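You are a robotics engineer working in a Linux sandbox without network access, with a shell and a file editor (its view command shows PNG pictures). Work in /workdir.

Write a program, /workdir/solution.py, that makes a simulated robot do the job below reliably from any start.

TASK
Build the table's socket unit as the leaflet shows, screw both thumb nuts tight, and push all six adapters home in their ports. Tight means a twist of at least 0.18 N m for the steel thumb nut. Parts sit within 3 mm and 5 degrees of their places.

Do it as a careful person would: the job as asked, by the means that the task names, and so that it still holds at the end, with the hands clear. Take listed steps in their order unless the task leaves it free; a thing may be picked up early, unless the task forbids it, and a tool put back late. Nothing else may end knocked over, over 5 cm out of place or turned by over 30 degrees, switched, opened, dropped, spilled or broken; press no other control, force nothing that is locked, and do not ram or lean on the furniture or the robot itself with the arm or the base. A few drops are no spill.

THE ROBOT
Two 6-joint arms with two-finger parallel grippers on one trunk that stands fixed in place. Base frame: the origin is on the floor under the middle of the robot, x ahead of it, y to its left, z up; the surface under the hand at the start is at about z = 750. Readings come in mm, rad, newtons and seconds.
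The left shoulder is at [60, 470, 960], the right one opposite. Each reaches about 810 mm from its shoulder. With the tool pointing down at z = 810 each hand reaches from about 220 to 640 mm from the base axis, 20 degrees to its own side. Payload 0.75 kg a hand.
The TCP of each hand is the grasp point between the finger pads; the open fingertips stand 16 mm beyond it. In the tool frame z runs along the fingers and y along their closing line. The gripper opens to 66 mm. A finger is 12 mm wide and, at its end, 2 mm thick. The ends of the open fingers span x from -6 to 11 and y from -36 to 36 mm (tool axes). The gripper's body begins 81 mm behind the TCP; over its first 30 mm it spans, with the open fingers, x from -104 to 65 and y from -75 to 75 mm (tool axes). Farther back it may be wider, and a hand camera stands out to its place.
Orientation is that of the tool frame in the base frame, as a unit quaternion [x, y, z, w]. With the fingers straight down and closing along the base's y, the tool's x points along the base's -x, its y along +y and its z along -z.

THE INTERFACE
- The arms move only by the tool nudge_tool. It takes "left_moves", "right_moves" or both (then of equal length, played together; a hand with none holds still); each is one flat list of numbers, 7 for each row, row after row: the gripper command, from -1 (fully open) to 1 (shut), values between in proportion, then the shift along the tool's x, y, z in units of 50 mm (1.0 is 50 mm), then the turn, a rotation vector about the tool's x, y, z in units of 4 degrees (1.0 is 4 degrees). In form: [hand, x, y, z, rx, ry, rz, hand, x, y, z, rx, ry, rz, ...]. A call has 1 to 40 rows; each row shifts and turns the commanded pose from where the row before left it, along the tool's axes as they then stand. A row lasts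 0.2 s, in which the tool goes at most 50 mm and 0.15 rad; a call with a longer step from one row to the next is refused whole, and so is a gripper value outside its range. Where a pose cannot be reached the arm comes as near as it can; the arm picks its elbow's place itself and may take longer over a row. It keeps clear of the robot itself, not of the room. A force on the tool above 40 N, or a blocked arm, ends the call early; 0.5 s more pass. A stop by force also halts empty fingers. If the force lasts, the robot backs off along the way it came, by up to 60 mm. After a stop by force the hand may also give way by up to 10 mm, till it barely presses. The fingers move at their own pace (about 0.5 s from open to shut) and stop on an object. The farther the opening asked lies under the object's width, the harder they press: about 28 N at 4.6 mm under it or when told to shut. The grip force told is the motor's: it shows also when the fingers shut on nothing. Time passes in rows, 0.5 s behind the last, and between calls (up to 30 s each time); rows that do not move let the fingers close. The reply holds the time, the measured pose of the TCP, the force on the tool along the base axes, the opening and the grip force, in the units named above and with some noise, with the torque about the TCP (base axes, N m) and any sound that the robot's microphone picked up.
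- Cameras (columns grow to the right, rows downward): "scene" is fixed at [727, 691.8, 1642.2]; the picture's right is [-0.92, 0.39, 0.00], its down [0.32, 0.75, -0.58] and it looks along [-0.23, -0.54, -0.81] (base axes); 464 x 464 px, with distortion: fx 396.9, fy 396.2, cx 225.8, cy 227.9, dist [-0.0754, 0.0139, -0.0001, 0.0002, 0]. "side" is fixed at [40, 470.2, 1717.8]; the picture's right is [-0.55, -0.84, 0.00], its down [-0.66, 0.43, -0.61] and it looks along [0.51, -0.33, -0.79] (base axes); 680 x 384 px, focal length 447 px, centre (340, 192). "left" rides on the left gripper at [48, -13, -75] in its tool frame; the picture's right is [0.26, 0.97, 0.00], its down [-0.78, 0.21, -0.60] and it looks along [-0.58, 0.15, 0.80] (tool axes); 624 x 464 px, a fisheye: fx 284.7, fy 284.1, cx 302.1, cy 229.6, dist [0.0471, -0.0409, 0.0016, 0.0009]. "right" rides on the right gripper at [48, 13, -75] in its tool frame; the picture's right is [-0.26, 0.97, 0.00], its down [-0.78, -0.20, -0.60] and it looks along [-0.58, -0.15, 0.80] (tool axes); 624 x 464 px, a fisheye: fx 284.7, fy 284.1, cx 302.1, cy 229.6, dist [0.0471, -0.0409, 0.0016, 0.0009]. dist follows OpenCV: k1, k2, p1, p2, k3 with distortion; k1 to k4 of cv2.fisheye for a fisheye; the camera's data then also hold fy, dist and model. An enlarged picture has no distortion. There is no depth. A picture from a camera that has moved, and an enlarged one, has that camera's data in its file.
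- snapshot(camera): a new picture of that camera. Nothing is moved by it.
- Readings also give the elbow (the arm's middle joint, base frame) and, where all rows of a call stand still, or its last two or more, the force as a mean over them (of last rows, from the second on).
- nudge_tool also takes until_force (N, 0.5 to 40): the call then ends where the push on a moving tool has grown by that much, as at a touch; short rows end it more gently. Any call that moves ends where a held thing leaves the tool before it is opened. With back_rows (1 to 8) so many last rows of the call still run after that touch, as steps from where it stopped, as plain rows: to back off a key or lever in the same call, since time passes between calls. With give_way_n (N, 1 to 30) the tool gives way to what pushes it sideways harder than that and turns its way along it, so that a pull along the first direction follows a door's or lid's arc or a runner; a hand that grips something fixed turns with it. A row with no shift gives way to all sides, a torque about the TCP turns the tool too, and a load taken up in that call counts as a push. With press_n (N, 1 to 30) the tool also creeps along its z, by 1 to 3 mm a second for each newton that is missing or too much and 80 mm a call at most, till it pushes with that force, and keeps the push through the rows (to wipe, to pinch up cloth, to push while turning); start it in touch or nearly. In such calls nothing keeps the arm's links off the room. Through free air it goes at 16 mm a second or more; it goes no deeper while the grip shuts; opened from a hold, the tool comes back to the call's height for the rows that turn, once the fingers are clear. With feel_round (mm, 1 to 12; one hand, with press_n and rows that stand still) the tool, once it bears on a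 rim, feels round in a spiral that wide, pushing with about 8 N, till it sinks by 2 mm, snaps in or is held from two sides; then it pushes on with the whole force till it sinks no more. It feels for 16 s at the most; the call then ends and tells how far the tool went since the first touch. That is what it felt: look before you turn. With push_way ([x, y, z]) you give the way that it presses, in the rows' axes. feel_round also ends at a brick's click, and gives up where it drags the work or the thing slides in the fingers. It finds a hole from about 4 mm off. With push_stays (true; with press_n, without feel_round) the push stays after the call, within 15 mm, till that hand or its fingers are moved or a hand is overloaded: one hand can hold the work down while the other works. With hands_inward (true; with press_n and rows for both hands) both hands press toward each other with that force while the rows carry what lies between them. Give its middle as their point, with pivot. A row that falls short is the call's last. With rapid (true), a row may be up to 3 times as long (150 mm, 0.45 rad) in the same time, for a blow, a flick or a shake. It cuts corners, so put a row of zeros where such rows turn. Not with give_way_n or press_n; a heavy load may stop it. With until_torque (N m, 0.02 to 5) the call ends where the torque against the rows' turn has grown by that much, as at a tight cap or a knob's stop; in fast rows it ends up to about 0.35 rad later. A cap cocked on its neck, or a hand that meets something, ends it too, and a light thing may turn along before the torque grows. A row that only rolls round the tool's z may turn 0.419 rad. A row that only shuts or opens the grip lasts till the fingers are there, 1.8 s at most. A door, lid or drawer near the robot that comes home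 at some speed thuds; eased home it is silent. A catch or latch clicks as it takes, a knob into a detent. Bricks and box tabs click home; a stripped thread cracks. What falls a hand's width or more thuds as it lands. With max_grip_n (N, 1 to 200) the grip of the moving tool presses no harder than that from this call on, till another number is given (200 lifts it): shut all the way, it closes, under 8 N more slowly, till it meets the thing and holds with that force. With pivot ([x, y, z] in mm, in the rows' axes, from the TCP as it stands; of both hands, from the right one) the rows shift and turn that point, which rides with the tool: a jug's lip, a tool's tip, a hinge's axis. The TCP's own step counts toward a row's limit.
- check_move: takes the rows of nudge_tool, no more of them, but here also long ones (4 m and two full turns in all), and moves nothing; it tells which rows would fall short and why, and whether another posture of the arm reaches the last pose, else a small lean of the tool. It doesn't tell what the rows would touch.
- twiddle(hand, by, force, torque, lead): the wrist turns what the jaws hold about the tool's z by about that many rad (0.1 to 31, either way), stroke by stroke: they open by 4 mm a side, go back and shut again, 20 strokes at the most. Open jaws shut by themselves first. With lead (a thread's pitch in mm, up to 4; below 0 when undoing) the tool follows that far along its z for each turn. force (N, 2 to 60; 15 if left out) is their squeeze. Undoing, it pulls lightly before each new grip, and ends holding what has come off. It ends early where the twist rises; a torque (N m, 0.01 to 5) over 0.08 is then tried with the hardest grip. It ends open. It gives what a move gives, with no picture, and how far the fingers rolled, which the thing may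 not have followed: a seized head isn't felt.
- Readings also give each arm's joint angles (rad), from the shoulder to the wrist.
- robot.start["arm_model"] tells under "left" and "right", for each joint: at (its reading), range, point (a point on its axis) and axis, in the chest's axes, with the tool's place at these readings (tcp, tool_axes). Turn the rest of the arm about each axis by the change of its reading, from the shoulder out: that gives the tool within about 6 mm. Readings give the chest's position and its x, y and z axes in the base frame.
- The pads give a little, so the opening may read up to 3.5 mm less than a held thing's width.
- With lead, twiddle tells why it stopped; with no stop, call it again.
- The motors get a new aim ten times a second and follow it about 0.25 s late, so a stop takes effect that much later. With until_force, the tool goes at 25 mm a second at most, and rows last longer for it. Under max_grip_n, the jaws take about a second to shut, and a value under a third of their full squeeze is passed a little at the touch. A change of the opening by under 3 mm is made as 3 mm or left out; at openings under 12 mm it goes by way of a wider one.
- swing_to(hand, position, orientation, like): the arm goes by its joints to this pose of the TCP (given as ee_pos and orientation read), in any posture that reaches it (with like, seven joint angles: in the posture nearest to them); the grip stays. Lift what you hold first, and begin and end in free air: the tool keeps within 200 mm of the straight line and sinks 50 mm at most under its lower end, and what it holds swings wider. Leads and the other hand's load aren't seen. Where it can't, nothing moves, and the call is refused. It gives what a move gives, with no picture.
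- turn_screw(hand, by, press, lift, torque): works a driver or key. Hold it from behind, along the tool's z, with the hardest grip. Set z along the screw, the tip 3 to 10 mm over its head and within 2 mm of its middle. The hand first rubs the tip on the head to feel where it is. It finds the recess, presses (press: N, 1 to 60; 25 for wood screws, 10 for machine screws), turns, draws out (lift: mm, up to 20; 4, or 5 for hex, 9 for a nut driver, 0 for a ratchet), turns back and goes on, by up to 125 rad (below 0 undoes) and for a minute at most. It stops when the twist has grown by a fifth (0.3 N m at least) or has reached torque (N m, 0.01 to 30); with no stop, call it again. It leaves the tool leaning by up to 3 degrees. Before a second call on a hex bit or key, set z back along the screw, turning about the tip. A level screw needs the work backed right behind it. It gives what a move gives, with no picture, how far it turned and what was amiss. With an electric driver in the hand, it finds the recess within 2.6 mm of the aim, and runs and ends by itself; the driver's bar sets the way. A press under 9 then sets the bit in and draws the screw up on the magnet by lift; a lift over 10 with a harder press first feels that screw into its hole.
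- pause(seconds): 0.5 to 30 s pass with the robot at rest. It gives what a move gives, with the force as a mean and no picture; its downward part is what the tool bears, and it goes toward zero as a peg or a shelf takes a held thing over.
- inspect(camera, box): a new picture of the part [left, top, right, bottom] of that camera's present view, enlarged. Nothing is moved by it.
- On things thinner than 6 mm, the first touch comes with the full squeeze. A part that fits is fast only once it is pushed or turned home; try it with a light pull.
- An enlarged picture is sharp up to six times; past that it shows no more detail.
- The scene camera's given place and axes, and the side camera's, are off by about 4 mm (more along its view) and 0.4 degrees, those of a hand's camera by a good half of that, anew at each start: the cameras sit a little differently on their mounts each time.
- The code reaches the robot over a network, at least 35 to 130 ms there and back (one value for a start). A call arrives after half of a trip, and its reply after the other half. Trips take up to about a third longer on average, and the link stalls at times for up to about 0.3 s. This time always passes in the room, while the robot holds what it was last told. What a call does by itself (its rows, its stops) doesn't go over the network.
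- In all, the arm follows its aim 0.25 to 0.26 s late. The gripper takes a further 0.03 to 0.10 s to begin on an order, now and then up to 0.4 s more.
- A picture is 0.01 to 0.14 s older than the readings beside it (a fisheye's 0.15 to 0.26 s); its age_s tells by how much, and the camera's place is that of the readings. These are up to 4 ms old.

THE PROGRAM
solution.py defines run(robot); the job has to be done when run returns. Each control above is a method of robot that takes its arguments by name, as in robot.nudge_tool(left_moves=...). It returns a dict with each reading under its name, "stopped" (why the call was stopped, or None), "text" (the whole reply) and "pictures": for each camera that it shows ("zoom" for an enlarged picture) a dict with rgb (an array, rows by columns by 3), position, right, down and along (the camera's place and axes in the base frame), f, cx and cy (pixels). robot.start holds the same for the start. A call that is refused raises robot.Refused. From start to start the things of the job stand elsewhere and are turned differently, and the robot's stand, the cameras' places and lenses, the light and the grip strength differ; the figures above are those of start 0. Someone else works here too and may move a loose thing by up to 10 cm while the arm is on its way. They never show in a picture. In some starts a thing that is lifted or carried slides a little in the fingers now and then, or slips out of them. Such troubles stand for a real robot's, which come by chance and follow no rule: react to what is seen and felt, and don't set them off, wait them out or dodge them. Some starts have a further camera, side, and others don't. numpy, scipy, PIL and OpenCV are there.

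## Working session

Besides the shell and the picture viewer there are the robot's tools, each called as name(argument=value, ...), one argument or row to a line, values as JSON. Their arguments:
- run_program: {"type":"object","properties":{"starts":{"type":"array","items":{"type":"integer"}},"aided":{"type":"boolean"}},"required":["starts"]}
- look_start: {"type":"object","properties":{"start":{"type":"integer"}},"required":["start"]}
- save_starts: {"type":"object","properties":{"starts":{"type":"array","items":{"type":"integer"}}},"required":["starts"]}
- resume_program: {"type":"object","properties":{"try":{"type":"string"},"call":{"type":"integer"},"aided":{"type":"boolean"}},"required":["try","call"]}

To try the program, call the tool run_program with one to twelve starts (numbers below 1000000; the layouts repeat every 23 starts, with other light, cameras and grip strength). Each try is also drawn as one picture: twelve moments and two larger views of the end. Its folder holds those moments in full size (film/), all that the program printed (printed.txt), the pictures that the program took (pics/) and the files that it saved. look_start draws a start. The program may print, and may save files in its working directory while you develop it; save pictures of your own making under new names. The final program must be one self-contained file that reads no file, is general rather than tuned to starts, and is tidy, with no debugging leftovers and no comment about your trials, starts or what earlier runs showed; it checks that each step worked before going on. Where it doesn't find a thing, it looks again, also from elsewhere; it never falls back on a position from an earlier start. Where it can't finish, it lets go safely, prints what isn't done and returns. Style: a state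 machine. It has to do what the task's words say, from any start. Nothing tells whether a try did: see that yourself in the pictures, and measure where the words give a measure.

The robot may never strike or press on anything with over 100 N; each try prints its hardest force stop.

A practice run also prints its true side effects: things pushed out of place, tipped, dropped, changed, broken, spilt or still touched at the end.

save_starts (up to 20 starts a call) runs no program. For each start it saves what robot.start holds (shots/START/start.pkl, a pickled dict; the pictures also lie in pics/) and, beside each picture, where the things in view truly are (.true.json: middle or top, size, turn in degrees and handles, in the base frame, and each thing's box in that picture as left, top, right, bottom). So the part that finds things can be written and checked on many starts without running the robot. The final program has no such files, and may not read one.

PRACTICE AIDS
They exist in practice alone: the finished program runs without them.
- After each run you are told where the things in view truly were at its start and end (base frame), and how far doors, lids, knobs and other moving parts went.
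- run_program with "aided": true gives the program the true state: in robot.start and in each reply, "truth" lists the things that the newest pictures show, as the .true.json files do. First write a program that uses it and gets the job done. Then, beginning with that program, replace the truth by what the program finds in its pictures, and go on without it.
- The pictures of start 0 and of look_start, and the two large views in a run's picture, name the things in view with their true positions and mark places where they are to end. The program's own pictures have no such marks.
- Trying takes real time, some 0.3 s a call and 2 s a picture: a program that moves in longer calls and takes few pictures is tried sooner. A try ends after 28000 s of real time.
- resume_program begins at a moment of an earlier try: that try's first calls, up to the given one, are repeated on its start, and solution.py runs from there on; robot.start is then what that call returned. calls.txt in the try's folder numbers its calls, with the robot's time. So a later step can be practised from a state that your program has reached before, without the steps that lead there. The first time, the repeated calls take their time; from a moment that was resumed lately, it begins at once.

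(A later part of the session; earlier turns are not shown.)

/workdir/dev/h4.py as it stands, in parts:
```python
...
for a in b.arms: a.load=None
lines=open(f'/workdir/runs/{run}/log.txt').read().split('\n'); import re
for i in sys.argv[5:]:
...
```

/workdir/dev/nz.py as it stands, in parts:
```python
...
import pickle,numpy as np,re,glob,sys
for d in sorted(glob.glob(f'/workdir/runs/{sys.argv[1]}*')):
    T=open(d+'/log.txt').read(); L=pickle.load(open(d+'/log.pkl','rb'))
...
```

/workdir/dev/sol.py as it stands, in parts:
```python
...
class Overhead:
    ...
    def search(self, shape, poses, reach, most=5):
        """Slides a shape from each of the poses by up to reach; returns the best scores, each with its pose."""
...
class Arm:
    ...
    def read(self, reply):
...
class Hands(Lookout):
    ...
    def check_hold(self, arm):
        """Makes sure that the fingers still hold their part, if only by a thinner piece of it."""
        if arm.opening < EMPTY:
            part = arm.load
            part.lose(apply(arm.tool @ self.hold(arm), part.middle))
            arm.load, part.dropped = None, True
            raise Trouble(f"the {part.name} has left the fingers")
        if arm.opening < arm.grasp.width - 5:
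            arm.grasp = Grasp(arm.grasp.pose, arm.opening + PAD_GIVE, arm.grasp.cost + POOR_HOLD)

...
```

run_program(
  starts=[200,201,202,203,204,205,206,207,208,209],
  aided=true,
)

```text
start 200: the program ran to its end; ended at 1443 s after 934 calls; force stops 0; side effects: none; picture: runs/039_start200/film.png
truly, at the start (base frame, mm): switch module middle [400.0, 418.0, 772.0], turned 44.0 degrees; mains module middle [420.0, 345.0, 776.0], turned -90.0 degrees; mains module middle [736.0, 297.0, 771.0], turned -150.0 degrees; data module middle [600.0, 360.0, 776.0], turned -90.0 degrees; video module middle [383.0, 180.0, 771.0], turned 77.0 degrees; network module middle [394.0, 107.0, 771.0], turned 25.0 degrees; audio module middle [600.0, 305.0, 776.0], turned -90.0 degrees; socket hood middle [615.0, 0.0, 760.0], turned -90.0 degrees; charger middle [486.0, -411.0, 761.0], turned -94.0 degrees; charger middle [738.0, -294.0, 761.0], turned -146.0 degrees; memory stick middle [500.0, -255.0, 790.0], turned -90.0 degrees; video receiver middle [555.0, -345.0, 795.0], turned -90.0 degrees; network adapter middle [605.0, -345.0, 788.0], turned -90.0 degrees; audio receiver middle [555.0, -255.0, 786.0], turned -90.0 degrees; steel thumb nut middle [416.0, -129.0, 758.0], turned -146.0 degrees; steel thumb nut middle [420.0, -340.0, 766.0], turned -90.0 degrees
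truly, at the end (base frame, mm): switch module middle [515.0, 110.0, 780.0], turned 90.0 degrees; mains module middle [515.0, 70.0, 779.0], turned 90.0 degrees; mains module middle [515.0, 21.0, 779.0], turned 90.0 degrees; data module middle [515.0, -18.0, 779.0], turned -90.0 degrees; video module middle [408.0, -11.0, 763.0], turned -41.0 degrees; network module middle [515.0, -80.0, 779.0], turned 90.0 degrees; audio module middle [515.0, -111.0, 779.0], turned -90.0 degrees; socket hood middle [515.0, 0.0, 783.0], turned -90.0 degrees; charger middle [515.0, 71.0, 811.0], turned -90.0 degrees; charger middle [515.0, 21.0, 812.0], turned 90.0 degrees; memory stick middle [515.0, -18.0, 815.0], turned -90.0 degrees; video receiver middle [553.0, -346.0, 795.0], turned -91.0 degrees; network adapter middle [515.0, -80.0, 813.0], turned -90.0 degrees; audio receiver middle [515.0, -111.0, 811.0], turned -90.0 degrees; steel thumb nut middle [385.0, -82.0, 758.0], turned -28.0 degrees; steel thumb nut middle [515.0, 142.0, 807.0], turned -6.0 degrees

start 201: the program ran to its end; ended at 1309 s after 837 calls; force stops 0; side effects: none; picture: runs/039_start201/film.png
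truly, at the start (base frame, mm): switch module middle [568.0, 416.0, 772.0], turned -99.0 degrees; mains module middle [420.0, 345.0, 776.0], turned -90.0 degrees; mains module middle [401.0, 32.0, 771.0], turned -56.0 degrees; data module middle [600.0, 360.0, 776.0], turned -90.0 degrees; video module middle [378.0, 143.0, 771.0], turned 130.0 degrees; network module middle [691.0, 361.0, 771.0], turned 45.0 degrees; audio module middle [600.0, 305.0, 776.0], turned -90.0 degrees; socket hood middle [621.0, 13.0, 760.0], turned -90.0 degrees; charger middle [711.0, -355.0, 761.0], turned -134.0 degrees; charger middle [372.0, -156.0, 761.0], turned -178.0 degrees; memory stick middle [500.0, -255.0, 790.0], turned -90.0 degrees; video receiver middle [555.0, -345.0, 795.0], turned -90.0 degrees; network adapter middle [605.0, -345.0, 788.0], turned -90.0 degrees; audio receiver middle [555.0, -255.0, 786.0], turned -90.0 degrees; steel thumb nut middle [413.0, -66.0, 758.0], turned 113.0 degrees; steel thumb nut middle [420.0, -340.0, 766.0], turned -90.0 degrees
truly, at the end (base frame, mm): switch module middle [514.0, 111.0, 780.0], turned 90.0 degrees; mains module middle [514.0, 71.0, 779.0], turned 90.0 degrees; mains module middle [514.0, 22.0, 779.0], turned -90.0 degrees; data module middle [514.0, -18.0, 779.0], turned -90.0 degrees; video module middle [514.0, -49.0, 779.0], turned -90.0 degrees; network module middle [558.0, 190.0, 772.0], turned -74.0 degrees; audio module middle [514.0, -110.0, 779.0], turned -90.0 degrees; socket hood middle [514.0, 0.0, 783.0], turned -90.0 degrees; charger middle [514.0, 71.0, 811.0], turned 90.0 degrees; charger middle [514.0, 22.0, 812.0], turned 90.0 degrees; memory stick middle [514.0, -18.0, 815.0], turned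 -90.0 degrees; video receiver middle [514.0, -48.0, 820.0], turned -90.0 degrees; network adapter middle [601.0, -345.0, 788.0], turned -90.0 degrees; audio receiver middle [514.0, -111.0, 811.0], turned -90.0 degrees; steel thumb nut middle [514.0, -142.0, 807.0], turned -132.0 degrees; steel thumb nut middle [514.0, 143.0, 807.0], turned 0.0 degrees

start 202: the program ran to its end; ended at 1358 s after 823 calls; force stops 0; side effects: none; picture: runs/039_start202/film.png
truly, at the start (base frame, mm): switch module middle [425.0, 65.0, 772.0], turned 95.0 degrees; mains module middle [420.0, 345.0, 776.0], turned -90.0 degrees; mains module middle [690.0, 260.0, 771.0], turned -92.0 degrees; data module middle [600.0, 360.0, 776.0], turned -90.0 degrees; video module middle [382.0, -46.0, 771.0], turned 110.0 degrees; network module middle [744.0, 385.0, 771.0], turned -172.0 degrees; audio module middle [600.0, 305.0, 776.0], turned -90.0 degrees; socket hood middle [621.0, 30.0, 760.0], turned -89.0 degrees; charger middle [509.0, -414.0, 761.0], turned -91.0 degrees; charger middle [746.0, -339.0, 761.0], turned -66.0 degrees; memory stick middle [500.0, -255.0, 790.0], turned -90.0 degrees; video receiver middle [555.0, -345.0, 795.0], turned -90.0 degrees; network adapter middle [605.0, -345.0, 788.0], turned -90.0 degrees; audio receiver middle [555.0, -255.0, 786.0], turned -90.0 degrees; steel thumb nut middle [391.0, -98.0, 758.0], turned -103.0 degrees; steel thumb nut middle [420.0, -340.0, 766.0], turned -90.0 degrees
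truly, at the end (base frame, mm): switch module middle [514.0, 110.0, 780.0], turned 90.0 degrees; mains module middle [515.0, 70.0, 779.0], turned 90.0 degrees; mains module middle [514.0, 22.0, 779.0], turned -90.0 degrees; data module middle [514.0, -18.0, 779.0], turned -90.0 degrees; video module middle [514.0, -49.0, 779.0], turned 90.0 degrees; network module middle [710.0, 221.0, 764.0], turned -115.0 degrees; audio module middle [514.0, -111.0, 779.0], turned -90.0 degrees; socket hood middle [514.0, 0.0, 783.0], turned -90.0 degrees; charger middle [515.0, 70.0, 812.0], turned 90.0 degrees; charger middle [514.0, 21.0, 812.0], turned 90.0 degrees; memory stick middle [514.0, -18.0, 815.0], turned -90.0 degrees; video receiver middle [514.0, -49.0, 821.0], turned -90.0 degrees; network adapter middle [603.0, -346.0, 788.0], turned -90.0 degrees; audio receiver middle [514.0, -111.0, 811.0], turned -89.0 degrees; steel thumb nut middle [513.0, -143.0, 807.0], turned -16.0 degrees; steel thumb nut middle [515.0, 142.0, 807.0], turned -132.0 degrees

start 203: the program ran to its end; ended at 1766 s after 1026 calls; force stops 0; side effects: none; picture: runs/039_start203/film.png
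truly, at the start (base frame, mm): switch module middle [389.0, 161.0, 772.0], turned -97.0 degrees; mains module middle [420.0, 345.0, 776.0], turned -90.0 degrees; mains module middle [696.0, 310.0, 771.0], turned -67.0 degrees; data module middle [600.0, 360.0, 776.0], turned -90.0 degrees; video module middle [568.0, 416.0, 771.0], turned 92.0 degrees; network module middle [510.0, 350.0, 776.0], turned -90.0 degrees; audio module middle [600.0, 305.0, 776.0], turned -90.0 degrees; socket hood middle [615.0, 0.0, 760.0], turned -90.0 degrees; charger middle [689.0, -288.0, 761.0], turned -171.0 degrees; charger middle [390.0, 28.0, 761.0], turned -137.0 degrees; memory stick middle [500.0, -255.0, 790.0], turned -90.0 degrees; video receiver middle [555.0, -345.0, 795.0], turned -90.0 degrees; network adapter middle [605.0, -345.0, 788.0], turned -90.0 degrees; audio receiver middle [555.0, -255.0, 786.0], turned -90.0 degrees; steel thumb nut middle [700.0, -405.0, 758.0], turned 155.0 degrees; steel thumb nut middle [420.0, -340.0, 766.0], turned -90.0 degrees
truly, at the end (base frame, mm): switch module middle [515.0, 110.0, 780.0], turned 90.0 degrees; mains module middle [515.0, 70.0, 779.0], turned 90.0 degrees; mains module middle [515.0, 21.0, 779.0], turned 90.0 degrees; data module middle [566.0, 63.0, 767.0], turned -180.0 degrees; video module middle [515.0, -49.0, 779.0], turned 90.0 degrees; network module middle [515.0, -80.0, 779.0], turned -90.0 degrees; audio module middle [515.0, -111.0, 779.0], turned -90.0 degrees; socket hood middle [515.0, 0.0, 783.0], turned -90.0 degrees; charger middle [515.0, 70.0, 812.0], turned -90.0 degrees; charger middle [515.0, 21.0, 812.0], turned -90.0 degrees; memory stick middle [496.0, -256.0, 790.0], turned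 -91.0 degrees; video receiver middle [616.0, -42.0, 755.0], turned 104.0 degrees; network adapter middle [515.0, -80.0, 813.0], turned 90.0 degrees; audio receiver middle [515.0, -111.0, 811.0], turned -90.0 degrees; steel thumb nut middle [515.0, -143.0, 807.0], turned -106.0 degrees; steel thumb nut middle [514.0, 142.0, 807.0], turned -4.0 degrees

start 204: the program ran to its end; ended at 1255 s after 815 calls; force stops 0; side effects: none; picture: runs/039_start204/film.png
truly, at the start (base frame, mm): switch module middle [600.0, 200.0, 777.0], turned -90.0 degrees; mains module middle [420.0, 295.0, 776.0], turned -90.0 degrees; mains module middle [540.0, 364.0, 771.0], turned -89.0 degrees; data module middle [600.0, 310.0, 776.0], turned -90.0 degrees; video module middle [401.0, 63.0, 771.0], turned -8.0 degrees; network module middle [744.0, 211.0, 771.0], turned 104.0 degrees; audio module middle [600.0, 255.0, 776.0], turned -90.0 degrees; socket hood middle [625.0, -51.0, 760.0], turned -88.0 degrees; charger middle [398.0, -300.0, 769.0], turned -165.0 degrees; charger middle [383.0, -449.0, 765.0], turned -178.0 degrees; memory stick middle [503.0, -301.0, 790.0], turned -91.0 degrees; video receiver middle [557.0, -392.0, 795.0], turned -91.0 degrees; network adapter middle [607.0, -393.0, 788.0], turned -91.0 degrees; audio receiver middle [558.0, -302.0, 786.0], turned -91.0 degrees; steel thumb nut middle [423.0, -205.0, 758.0], turned -128.0 degrees; steel thumb nut middle [422.0, -385.0, 766.0], turned -91.0 degrees
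truly, at the end (base frame, mm): switch module middle [515.0, 60.0, 780.0], turned -90.0 degrees; mains module middle [515.0, 21.0, 779.0], turned 90.0 degrees; mains module middle [515.0, -29.0, 779.0], turned -90.0 degrees; data module middle [515.0, -68.0, 779.0], turned -90.0 degrees; video module middle [418.0, 55.0, 763.0], turned 173.0 degrees; network module middle [514.0, -130.0, 779.0], turned 90.0 degrees; audio module middle [514.0, -161.0, 779.0], turned 90.0 degrees; socket hood middle [514.0, -50.0, 783.0], turned -90.0 degrees; charger middle [515.0, 21.0, 812.0], turned -90.0 degrees; charger middle [515.0, -28.0, 812.0], turned 90.0 degrees; memory stick middle [515.0, -69.0, 815.0], turned -90.0 degrees; video receiver middle [556.0, -391.0, 795.0], turned -91.0 degrees; network adapter middle [514.0, -130.0, 813.0], turned -90.0 degrees; audio receiver middle [514.0, -161.0, 811.0], turned -91.0 degrees; steel thumb nut middle [515.0, -192.0, 807.0], turned -177.0 degrees; steel thumb nut middle [515.0, 93.0, 807.0], turned -135.0 degrees

start 205: the program ran to its end; ended at 1420 s after 890 calls; force stops 0; side effects: none; picture: runs/039_start205/film.png
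truly, at the start (base frame, mm): switch module middle [600.0, 250.0, 777.0], turned -90.0 degrees; mains module middle [420.0, 345.0, 776.0], turned -90.0 degrees; mains module middle [384.0, 158.0, 771.0], turned 94.0 degrees; data module middle [600.0, 360.0, 776.0], turned -90.0 degrees; video module middle [381.0, -85.0, 771.0], turned -104.0 degrees; network module middle [688.0, 309.0, 771.0], turned -95.0 degrees; audio module middle [600.0, 305.0, 776.0], turned -90.0 degrees; socket hood middle [613.0, 5.0, 760.0], turned -89.0 degrees; charger middle [540.0, -441.0, 761.0], turned -128.0 degrees; charger middle [719.0, -350.0, 761.0], turned -2.0 degrees; memory stick middle [500.0, -255.0, 790.0], turned -90.0 degrees; video receiver middle [555.0, -345.0, 795.0], turned -90.0 degrees; network adapter middle [605.0, -345.0, 788.0], turned -90.0 degrees; audio receiver middle [555.0, -255.0, 786.0], turned -90.0 degrees; steel thumb nut middle [384.0, -414.0, 758.0], turned -71.0 degrees; steel thumb nut middle [420.0, -340.0, 766.0], turned -90.0 degrees
truly, at the end (base frame, mm): switch module middle [514.0, 111.0, 780.0], turned -90.0 degrees; mains module middle [514.0, 71.0, 779.0], turned -90.0 degrees; mains module middle [514.0, 22.0, 779.0], turned -90.0 degrees; data module middle [514.0, -18.0, 779.0], turned -90.0 degrees; video module middle [515.0, -49.0, 779.0], turned -90.0 degrees; network module middle [514.0, -79.0, 779.0], turned -90.0 degrees; audio module middle [514.0, -110.0, 779.0], turned -90.0 degrees; socket hood middle [514.0, 0.0, 783.0], turned -90.0 degrees; charger middle [514.0, 71.0, 812.0], turned 90.0 degrees; charger middle [514.0, 22.0, 812.0], turned 90.0 degrees; memory stick middle [549.0, -199.0, 754.0],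 turned -84.0 degrees; video receiver middle [515.0, -49.0, 820.0], turned 91.0 degrees; network adapter middle [514.0, -80.0, 814.0], turned -90.0 degrees; audio receiver middle [514.0, -110.0, 811.0], turned -89.0 degrees; steel thumb nut middle [514.0, 142.0, 807.0], turned 14.0 degrees; steel thumb nut middle [514.0, -142.0, 807.0], turned 119.0 degrees

start 206: the program ran to its end; ended at 1201 s after 837 calls; force stops 0; side effects: none; picture: runs/039_start206/film.png
truly, at the start (base frame, mm): switch module middle [749.0, 297.0, 772.0], turned 180.0 degrees; mains module middle [420.0, 345.0, 776.0], turned -90.0 degrees; mains module middle [510.0, 255.0, 776.0], turned -90.0 degrees; data module middle [600.0, 360.0, 776.0], turned -90.0 degrees; video module middle [443.0, 414.0, 771.0], turned -105.0 degrees; network module middle [629.0, 424.0, 771.0], turned 36.0 degrees; audio module middle [600.0, 305.0, 776.0], turned -90.0 degrees; socket hood middle [615.0, 0.0, 760.0], turned -90.0 degrees; charger middle [373.0, -393.0, 766.0], turned -178.0 degrees; charger middle [394.0, -160.0, 761.0], turned 87.0 degrees; memory stick middle [500.0, -255.0, 790.0], turned -90.0 degrees; video receiver middle [555.0, -345.0, 795.0], turned -90.0 degrees; network adapter middle [605.0, -345.0, 788.0], turned -90.0 degrees; audio receiver middle [555.0, -255.0, 786.0], turned -90.0 degrees; steel thumb nut middle [373.0, -66.0, 758.0], turned 13.0 degrees; steel thumb nut middle [420.0, -340.0, 766.0], turned -90.0 degrees
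truly, at the end (base frame, mm): switch module middle [514.0, 111.0, 780.0], turned 90.0 degrees; mains module middle [515.0, 71.0, 779.0], turned 90.0 degrees; mains module middle [515.0, 22.0, 779.0], turned -91.0 degrees; data module middle [515.0, -18.0, 779.0], turned -90.0 degrees; video module middle [515.0, -48.0, 779.0], turned 90.0 degrees; network module middle [515.0, -79.0, 779.0], turned -90.0 degrees; audio module middle [515.0, -110.0, 779.0], turned -90.0 degrees; socket hood middle [514.0, 0.0, 783.0], turned -90.0 degrees; charger middle [515.0, 71.0, 812.0], turned 90.0 degrees; charger middle [515.0, 22.0, 812.0], turned 89.0 degrees; memory stick middle [515.0, -18.0, 815.0], turned -90.0 degrees; video receiver middle [515.0, -49.0, 820.0], turned -90.0 degrees; network adapter middle [515.0, -79.0, 814.0], turned -90.0 degrees; audio receiver middle [515.0, -110.0, 811.0], turned -90.0 degrees; steel thumb nut middle [515.0, 142.0, 807.0], turned 15.0 degrees; steel thumb nut middle [515.0, -142.0, 807.0], turned 176.0 degrees

start 207: the program ran to its end; ended at 1589 s after 999 calls; force stops 0; side effects: none; picture: runs/039_start207/film.png
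truly, at the start (base frame, mm): switch module middle [385.0, 196.0, 772.0], turned -82.0 degrees; mains module middle [420.0, 395.0, 776.0], turned -90.0 degrees; mains module middle [707.0, 337.0, 771.0], turned 57.0 degrees; data module middle [600.0, 410.0, 776.0], turned -90.0 degrees; video module middle [380.0, 91.0, 771.0], turned -82.0 degrees; network module middle [786.0, 457.0, 771.0], turned 148.0 degrees; audio module middle [600.0, 355.0, 776.0], turned -90.0 degrees; socket hood middle [610.0, 58.0, 760.0], turned -88.0 degrees; charger middle [693.0, -234.0, 761.0], turned -162.0 degrees; charger middle [708.0, -343.0, 761.0], turned 84.0 degrees; memory stick middle [500.0, -205.0, 790.0], turned -90.0 degrees; video receiver middle [555.0, -295.0, 795.0], turned -90.0 degrees; network adapter middle [605.0, -295.0, 788.0], turned -90.0 degrees; audio receiver middle [555.0, -205.0, 786.0], turned -90.0 degrees; steel thumb nut middle [456.0, -369.0, 758.0], turned 175.0 degrees; steel thumb nut middle [420.0, -290.0, 766.0], turned -90.0 degrees
truly, at the end (base frame, mm): switch module middle [514.0, 161.0, 780.0], turned 90.0 degrees; mains module middle [515.0, 121.0, 779.0], turned 90.0 degrees; mains module middle [514.0, 72.0, 779.0], turned 90.0 degrees; data module middle [425.0, 110.0, 763.0], turned 14.0 degrees; video module middle [515.0, 2.0, 779.0], turned -90.0 degrees; network module middle [515.0, -29.0, 779.0], turned 90.0 degrees; audio module middle [515.0, -60.0, 779.0], turned 90.0 degrees; socket hood middle [515.0, 50.0, 783.0], turned -90.0 degrees; charger middle [515.0, 121.0, 812.0], turned 90.0 degrees; charger middle [514.0, 72.0, 812.0], turned 90.0 degrees; memory stick middle [500.0, -206.0, 790.0], turned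 -90.0 degrees; video receiver middle [515.0, 1.0, 820.0], turned -90.0 degrees; network adapter middle [515.0, -29.0, 813.0], turned -90.0 degrees; audio receiver middle [515.0, -60.0, 811.0], turned -90.0 degrees; steel thumb nut middle [515.0, -92.0, 807.0], turned -26.0 degrees; steel thumb nut middle [514.0, 193.0, 807.0], turned -122.0 degrees

start 208: the program ran to its end; ended at 2320 s after 1486 calls; force stops 3, the hardest at 41 N; side effects: none; picture: runs/039_start208/film.png
truly, at the start (base frame, mm): switch module middle [680.0, 240.0, 772.0], turned 35.0 degrees; mains module middle [420.0, 245.0, 776.0], turned -90.0 degrees; mains module middle [574.0, 324.0, 771.0], turned -91.0 degrees; data module middle [600.0, 260.0, 776.0], turned -90.0 degrees; video module middle [702.0, 161.0, 771.0], turned 110.0 degrees; network module middle [746.0, 251.0, 771.0], turned 48.0 degrees; audio module middle [600.0, 205.0, 776.0], turned -90.0 degrees; socket hood middle [616.0, -76.0, 760.0], turned -89.0 degrees; charger middle [378.0, -133.0, 761.0], turned -69.0 degrees; charger middle [367.0, -481.0, 765.0], turned 9.0 degrees; memory stick middle [500.0, -355.0, 790.0], turned -90.0 degrees; video receiver middle [555.0, -445.0, 795.0], turned -90.0 degrees; network adapter middle [605.0, -445.0, 788.0], turned -90.0 degrees; audio receiver middle [555.0, -355.0, 786.0], turned -90.0 degrees; steel thumb nut middle [583.0, -527.0, 758.0], turned -127.0 degrees; steel thumb nut middle [420.0, -440.0, 766.0], turned -90.0 degrees
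truly, at the end (base frame, mm): switch module middle [514.0, 10.0, 780.0], turned 90.0 degrees; mains module middle [292.0, -212.0, 772.0], turned 89.0 degrees; mains module middle [515.0, -78.0, 779.0], turned -90.0 degrees; data module middle [515.0, -118.0, 779.0], turned -90.0 degrees; video module middle [514.0, -150.0, 779.0], turned -90.0 degrees; network module middle [515.0, -181.0, 779.0], turned 90.0 degrees; audio module middle [514.0, -211.0, 779.0], turned -90.0 degrees; socket hood middle [514.0, -101.0, 783.0], turned -90.0 degrees; charger middle [378.0, -133.0, 761.0], turned -69.0 degrees; charger middle [515.0, -78.0, 812.0], turned 90.0 degrees; memory stick middle [515.0, -118.0, 815.0], turned 90.0 degrees; video receiver middle [514.0, -150.0, 821.0], turned -90.0 degrees; network adapter middle [514.0, -181.0, 814.0], turned -90.0 degrees; audio receiver middle [514.0, -211.0, 811.0], turned -90.0 degrees; steel thumb nut middle [514.0, 42.0, 807.0], turned -148.0 degrees; steel thumb nut middle [515.0, -243.0, 807.0], turned -91.0 degrees

start 209: the program ran to its end; ended at 2337 s after 1399 calls; force stops 0; side effects: none; picture: runs/039_start209/film.png
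truly, at the start (base frame, mm): switch module middle [751.0, 377.0, 772.0], turned -169.0 degrees; mains module middle [420.0, 445.0, 776.0], turned -90.0 degrees; mains module middle [510.0, 355.0, 776.0], turned -90.0 degrees; data module middle [600.0, 460.0, 776.0], turned -90.0 degrees; video module middle [383.0, 207.0, 771.0], turned -134.0 degrees; network module middle [722.0, 457.0, 771.0], turned -62.0 degrees; audio module middle [600.0, 405.0, 776.0], turned -90.0 degrees; socket hood middle [613.0, 101.0, 760.0], turned -88.0 degrees; charger middle [411.0, -196.0, 769.0], turned 119.0 degrees; charger middle [378.0, 33.0, 761.0], turned 60.0 degrees; memory stick middle [483.0, -167.0, 790.0], turned -88.0 degrees; video receiver middle [542.0, -254.0, 795.0], turned -88.0 degrees; network adapter middle [592.0, -252.0, 788.0], turned -88.0 degrees; audio receiver middle [538.0, -164.0, 786.0], turned -88.0 degrees; steel thumb nut middle [454.0, -317.0, 763.0], turned 6.0 degrees; steel thumb nut middle [407.0, -255.0, 766.0], turned -88.0 degrees
truly, at the end (base frame, mm): switch module middle [514.0, 211.0, 780.0], turned 90.0 degrees; mains module middle [514.0, 171.0, 779.0], turned 90.0 degrees; mains module middle [290.0, 301.0, 771.0], turned 61.0 degrees; data module middle [515.0, 83.0, 779.0], turned -90.0 degrees; video module middle [514.0, 51.0, 779.0], turned 90.0 degrees; network module middle [515.0, 21.0, 779.0], turned -90.0 degrees; audio module middle [514.0, -10.0, 779.0], turned -90.0 degrees; socket hood middle [514.0, 100.0, 783.0], turned -90.0 degrees; charger middle [514.0, 171.0, 812.0], turned -90.0 degrees; charger middle [378.0, 33.0, 761.0], turned 60.0 degrees; memory stick middle [515.0, 82.0, 815.0], turned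 -90.0 degrees; video receiver middle [514.0, 51.0, 820.0], turned -90.0 degrees; network adapter middle [515.0, 21.0, 813.0], turned -90.0 degrees; audio receiver middle [515.0, -10.0, 811.0], turned -90.0 degrees; steel thumb nut middle [195.0, -245.0, 763.0], turned 46.0 degrees; steel thumb nut middle [515.0, -42.0, 807.0], turned 120.0 degrees
```

```bash
cd /workdir/dev && cat > dr.py <<'EOF'
"drop outcomes: dr.py RUNprefix [all]"
import sys,glob,re,collections
ok=collections.Counter(); bad=collections.Counter()
for d in sorted(glob.glob(f'/workdir/runs/{sys.argv[1]}*')):
    L=open(d+'/log.txt').read().split('\n')
    if any('Traceback' in l for l in L): print(d,'CRASH')
    for i,l in enumerate(L):
        m=re.search(r'DROPPED (\w+ \w+) from (\[.*?\]) w \S+ H (\[.*?\]) now (.*)',l)
        if not m: continue
        name=m.group(1); tr=collections.Counter(); res='?'; t0=float(l[:6]); t1=t0; n=None
        for k in L[i+1:]:
            s=re.search(r'\[(\d+)\] ([A-Z_]+) (\w+ \w+)',k)
            if s and n is None: n=s.group(1)
            if s and s.group(3)!=name or '] stop' in k: res='ok'; break
            if 'GAVE UP' in k: res='FAIL'; break
            if 'TROUBLE' in k and 'let go' not in k and 'left the fingers' not in k: tr[k.split('TROUBLE')[1].strip().replace(name,'_')[:34]]+=1
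            try: t1=float(k[:6])
            except: pass
        (ok if res=='ok' else bad)[name.split()[1]]+=1
        if res!='ok' or tr or len(sys.argv)>2: print(d[-3:],n,'t%.0f+%.0f'%(t0,t1-t0),res,name,re.sub(r'\.0|\. *',' ',m.group(2)+'H'+m.group(3)+' '+m.group(4)).replace(' ,',','),dict(tr))
print('ok',dict(ok),'bad',dict(bad))
EOF
python3 dr.py 039
```

```text
200 273 t404+192 FAIL green module [496 19 869 ]H[521 2 ] ([408, -11, 763 ], -41, 90) {'no way was found to handle the _': 5, "the _ wasn't found": 2}
200 540 t864+202 FAIL right nut [ 496 -129 849 ]H[521 1 ] ([385, -82, 758 ], -28, 180) {'no way was found to handle the _': 10}
201 263 t396+136 ok green module [513 -50 870 ]H[512 7 ] ([449, -97, 766 ], -180, 91) {"the _ wasn't found": 1}
201 352 t555+134 FAIL yellow module [483 108 879 ]H[512 7 ] ([565, 184, 772 ], -106, 90) {'no clear way was found': 1, 'no way was found to handle the _': 7}
202 293 t453+113 FAIL yellow module [607 193 858 ]H[513 -2 ] ([710, 221, 764 ], -115, 90) {'no clear way was found': 1, 'no way was found to handle the _': 7}
202 713 t1133+178 ok green plug [ 554 -241 899 ]H[512 -3 ] ([594, -307, 780 ], -91, 90) {'the _ needs another grasp': 1, 'no way was found to handle the _': 2}
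203 240 t390+376 FAIL blue module [534 26 890 ]H[514 2 ] ([561, 61, 773 ], 180, 47) {"the _ wasn't found": 2}
203 878 t1472+174 FAIL green plug [ 554 -199 917 ]H[513 2 ] ([616, -42, 755 ], 104, 90) {'no way was found to handle the _': 10}
204 265 t431+178 FAIL green module [397 37 826 ]H[515 -51 ] ([418, 55, 763 ], 173, 90) {'no way was found to handle the _': 10}
204 419 t705+132 ok orange module [465 96 854 ]H[515 -51 ] ([500, 147, 769 ], -89, 72) {"the _ wasn't found": 1}
205 423 t595+129 ok grey hood [483 -73 852 ]H[518 2 ] ([578, -42, 763 ], -89, 4) {"the fingers didn't get round the _": 1, "the _ couldn't be fitted as it was": 1}
205 695 t1033+208 FAIL blue plug [ 523 -124 904 ]H[517 2 ] ([549, -199, 754 ], -84, 90) {'no way was found to handle the _': 10}
207 230 t383+364 FAIL blue module [500 38 892 ]H[506 54 ] ([563, 77, 785 ], -90, 58) {"the _ wasn't found": 3}
207 581 t998+68 ok grey hood [510 45 831 ]H[506 54 ] ([520, 45, 832 ], -91, 5) {"the _ couldn't be fitted as it was": 1}
208 164 t264+913 FAIL white module [520 -28 857 ]H[516 -98 ] ([515, -29, 780 ], -90, 90) {"the _ isn't in its place": 1, "the _ doesn't go all the way in": 2, "the _ doesn't go in": 6}
208 1311 t2050+153 ok blue plug [ 524 -252 900 ]H[517 -99 ] ([521, -282, 756 ], 133, 83) {'no way was found to handle the _': 1}
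209 167 t263+570 FAIL red module [511 127 887 ]H[514 99 ] ([514, 171, 779 ], 90, 0) {"the _ wasn't found": 3}
209 558 t1001+244 ok orange module [534 37 886 ]H[514 100 ] ([568, 114, 780 ], -100, 46) {'the _ needs another grasp': 1}
209 826 t1452+647 FAIL left nut [ 325 -165 835 ]H[514 99 ] ([183, -257, 763 ], 46, 90) {"the _ wasn't found": 3}
ok {'module': 19, 'plug': 16, 'hood': 7, 'nut': 8} bad {'module': 8, 'nut': 2, 'plug': 2}
```

```bash
cd /workdir && wc -l src/*.py && cat build.py && python3 build.py final && wc -l solution.py && cp -r src /tmp/src_1620
```

```text
    10 src/00_head.py
   125 src/10_geometry.py
   258 src/20_shapes.py
   257 src/30_vision.py
    99 src/35_search.py
   367 src/40_arm.py
   133 src/50_room.py
   202 src/55_things.py
   144 src/60_plan.py
   234 src/70_bench.py
   311 src/75_lookout.py
   335 src/80_hands.py
   107 src/85_nuts.py
   202 src/90_job.py
  2784 total
import glob,sys
src='\n\n'.join(open(f).read() for f in sorted(glob.glob('/workdir/src/*.py')))
open('/workdir/dev/sol.py','w').write(src)
if 'final' in sys.argv: open('/workdir/solution.py','w').write(src)
2810 solution.py
06:40 rewrote 80_hands, 85_nuts (Fitter), 90_job (all states), confirm stage in survey. dev/crop.py cols RUN:i,j = close crop with overlay.
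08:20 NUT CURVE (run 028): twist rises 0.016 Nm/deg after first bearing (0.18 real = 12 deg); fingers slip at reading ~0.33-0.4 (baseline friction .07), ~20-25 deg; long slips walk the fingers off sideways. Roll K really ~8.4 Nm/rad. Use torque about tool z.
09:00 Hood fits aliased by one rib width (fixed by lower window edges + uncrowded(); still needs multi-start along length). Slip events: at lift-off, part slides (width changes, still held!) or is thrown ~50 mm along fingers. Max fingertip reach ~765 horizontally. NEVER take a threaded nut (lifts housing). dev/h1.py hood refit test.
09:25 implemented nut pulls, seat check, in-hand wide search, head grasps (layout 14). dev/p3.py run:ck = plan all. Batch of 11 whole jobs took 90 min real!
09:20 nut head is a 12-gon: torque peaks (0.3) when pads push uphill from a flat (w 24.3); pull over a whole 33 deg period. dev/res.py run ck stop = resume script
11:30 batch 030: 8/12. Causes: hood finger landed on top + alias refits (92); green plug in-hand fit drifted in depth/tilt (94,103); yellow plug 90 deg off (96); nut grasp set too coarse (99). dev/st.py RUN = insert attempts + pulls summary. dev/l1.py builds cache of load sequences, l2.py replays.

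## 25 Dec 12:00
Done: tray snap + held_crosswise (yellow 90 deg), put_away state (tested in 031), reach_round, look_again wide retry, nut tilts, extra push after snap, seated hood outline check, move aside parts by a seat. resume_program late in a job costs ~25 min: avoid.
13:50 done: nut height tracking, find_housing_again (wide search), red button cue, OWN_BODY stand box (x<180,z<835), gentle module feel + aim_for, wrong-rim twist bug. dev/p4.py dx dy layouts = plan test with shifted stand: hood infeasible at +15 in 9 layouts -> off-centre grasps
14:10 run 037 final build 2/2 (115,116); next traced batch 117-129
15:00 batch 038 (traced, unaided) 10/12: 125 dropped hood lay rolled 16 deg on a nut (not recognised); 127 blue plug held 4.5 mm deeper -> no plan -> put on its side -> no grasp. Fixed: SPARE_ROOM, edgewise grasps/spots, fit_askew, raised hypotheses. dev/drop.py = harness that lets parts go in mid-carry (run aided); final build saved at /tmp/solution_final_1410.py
```

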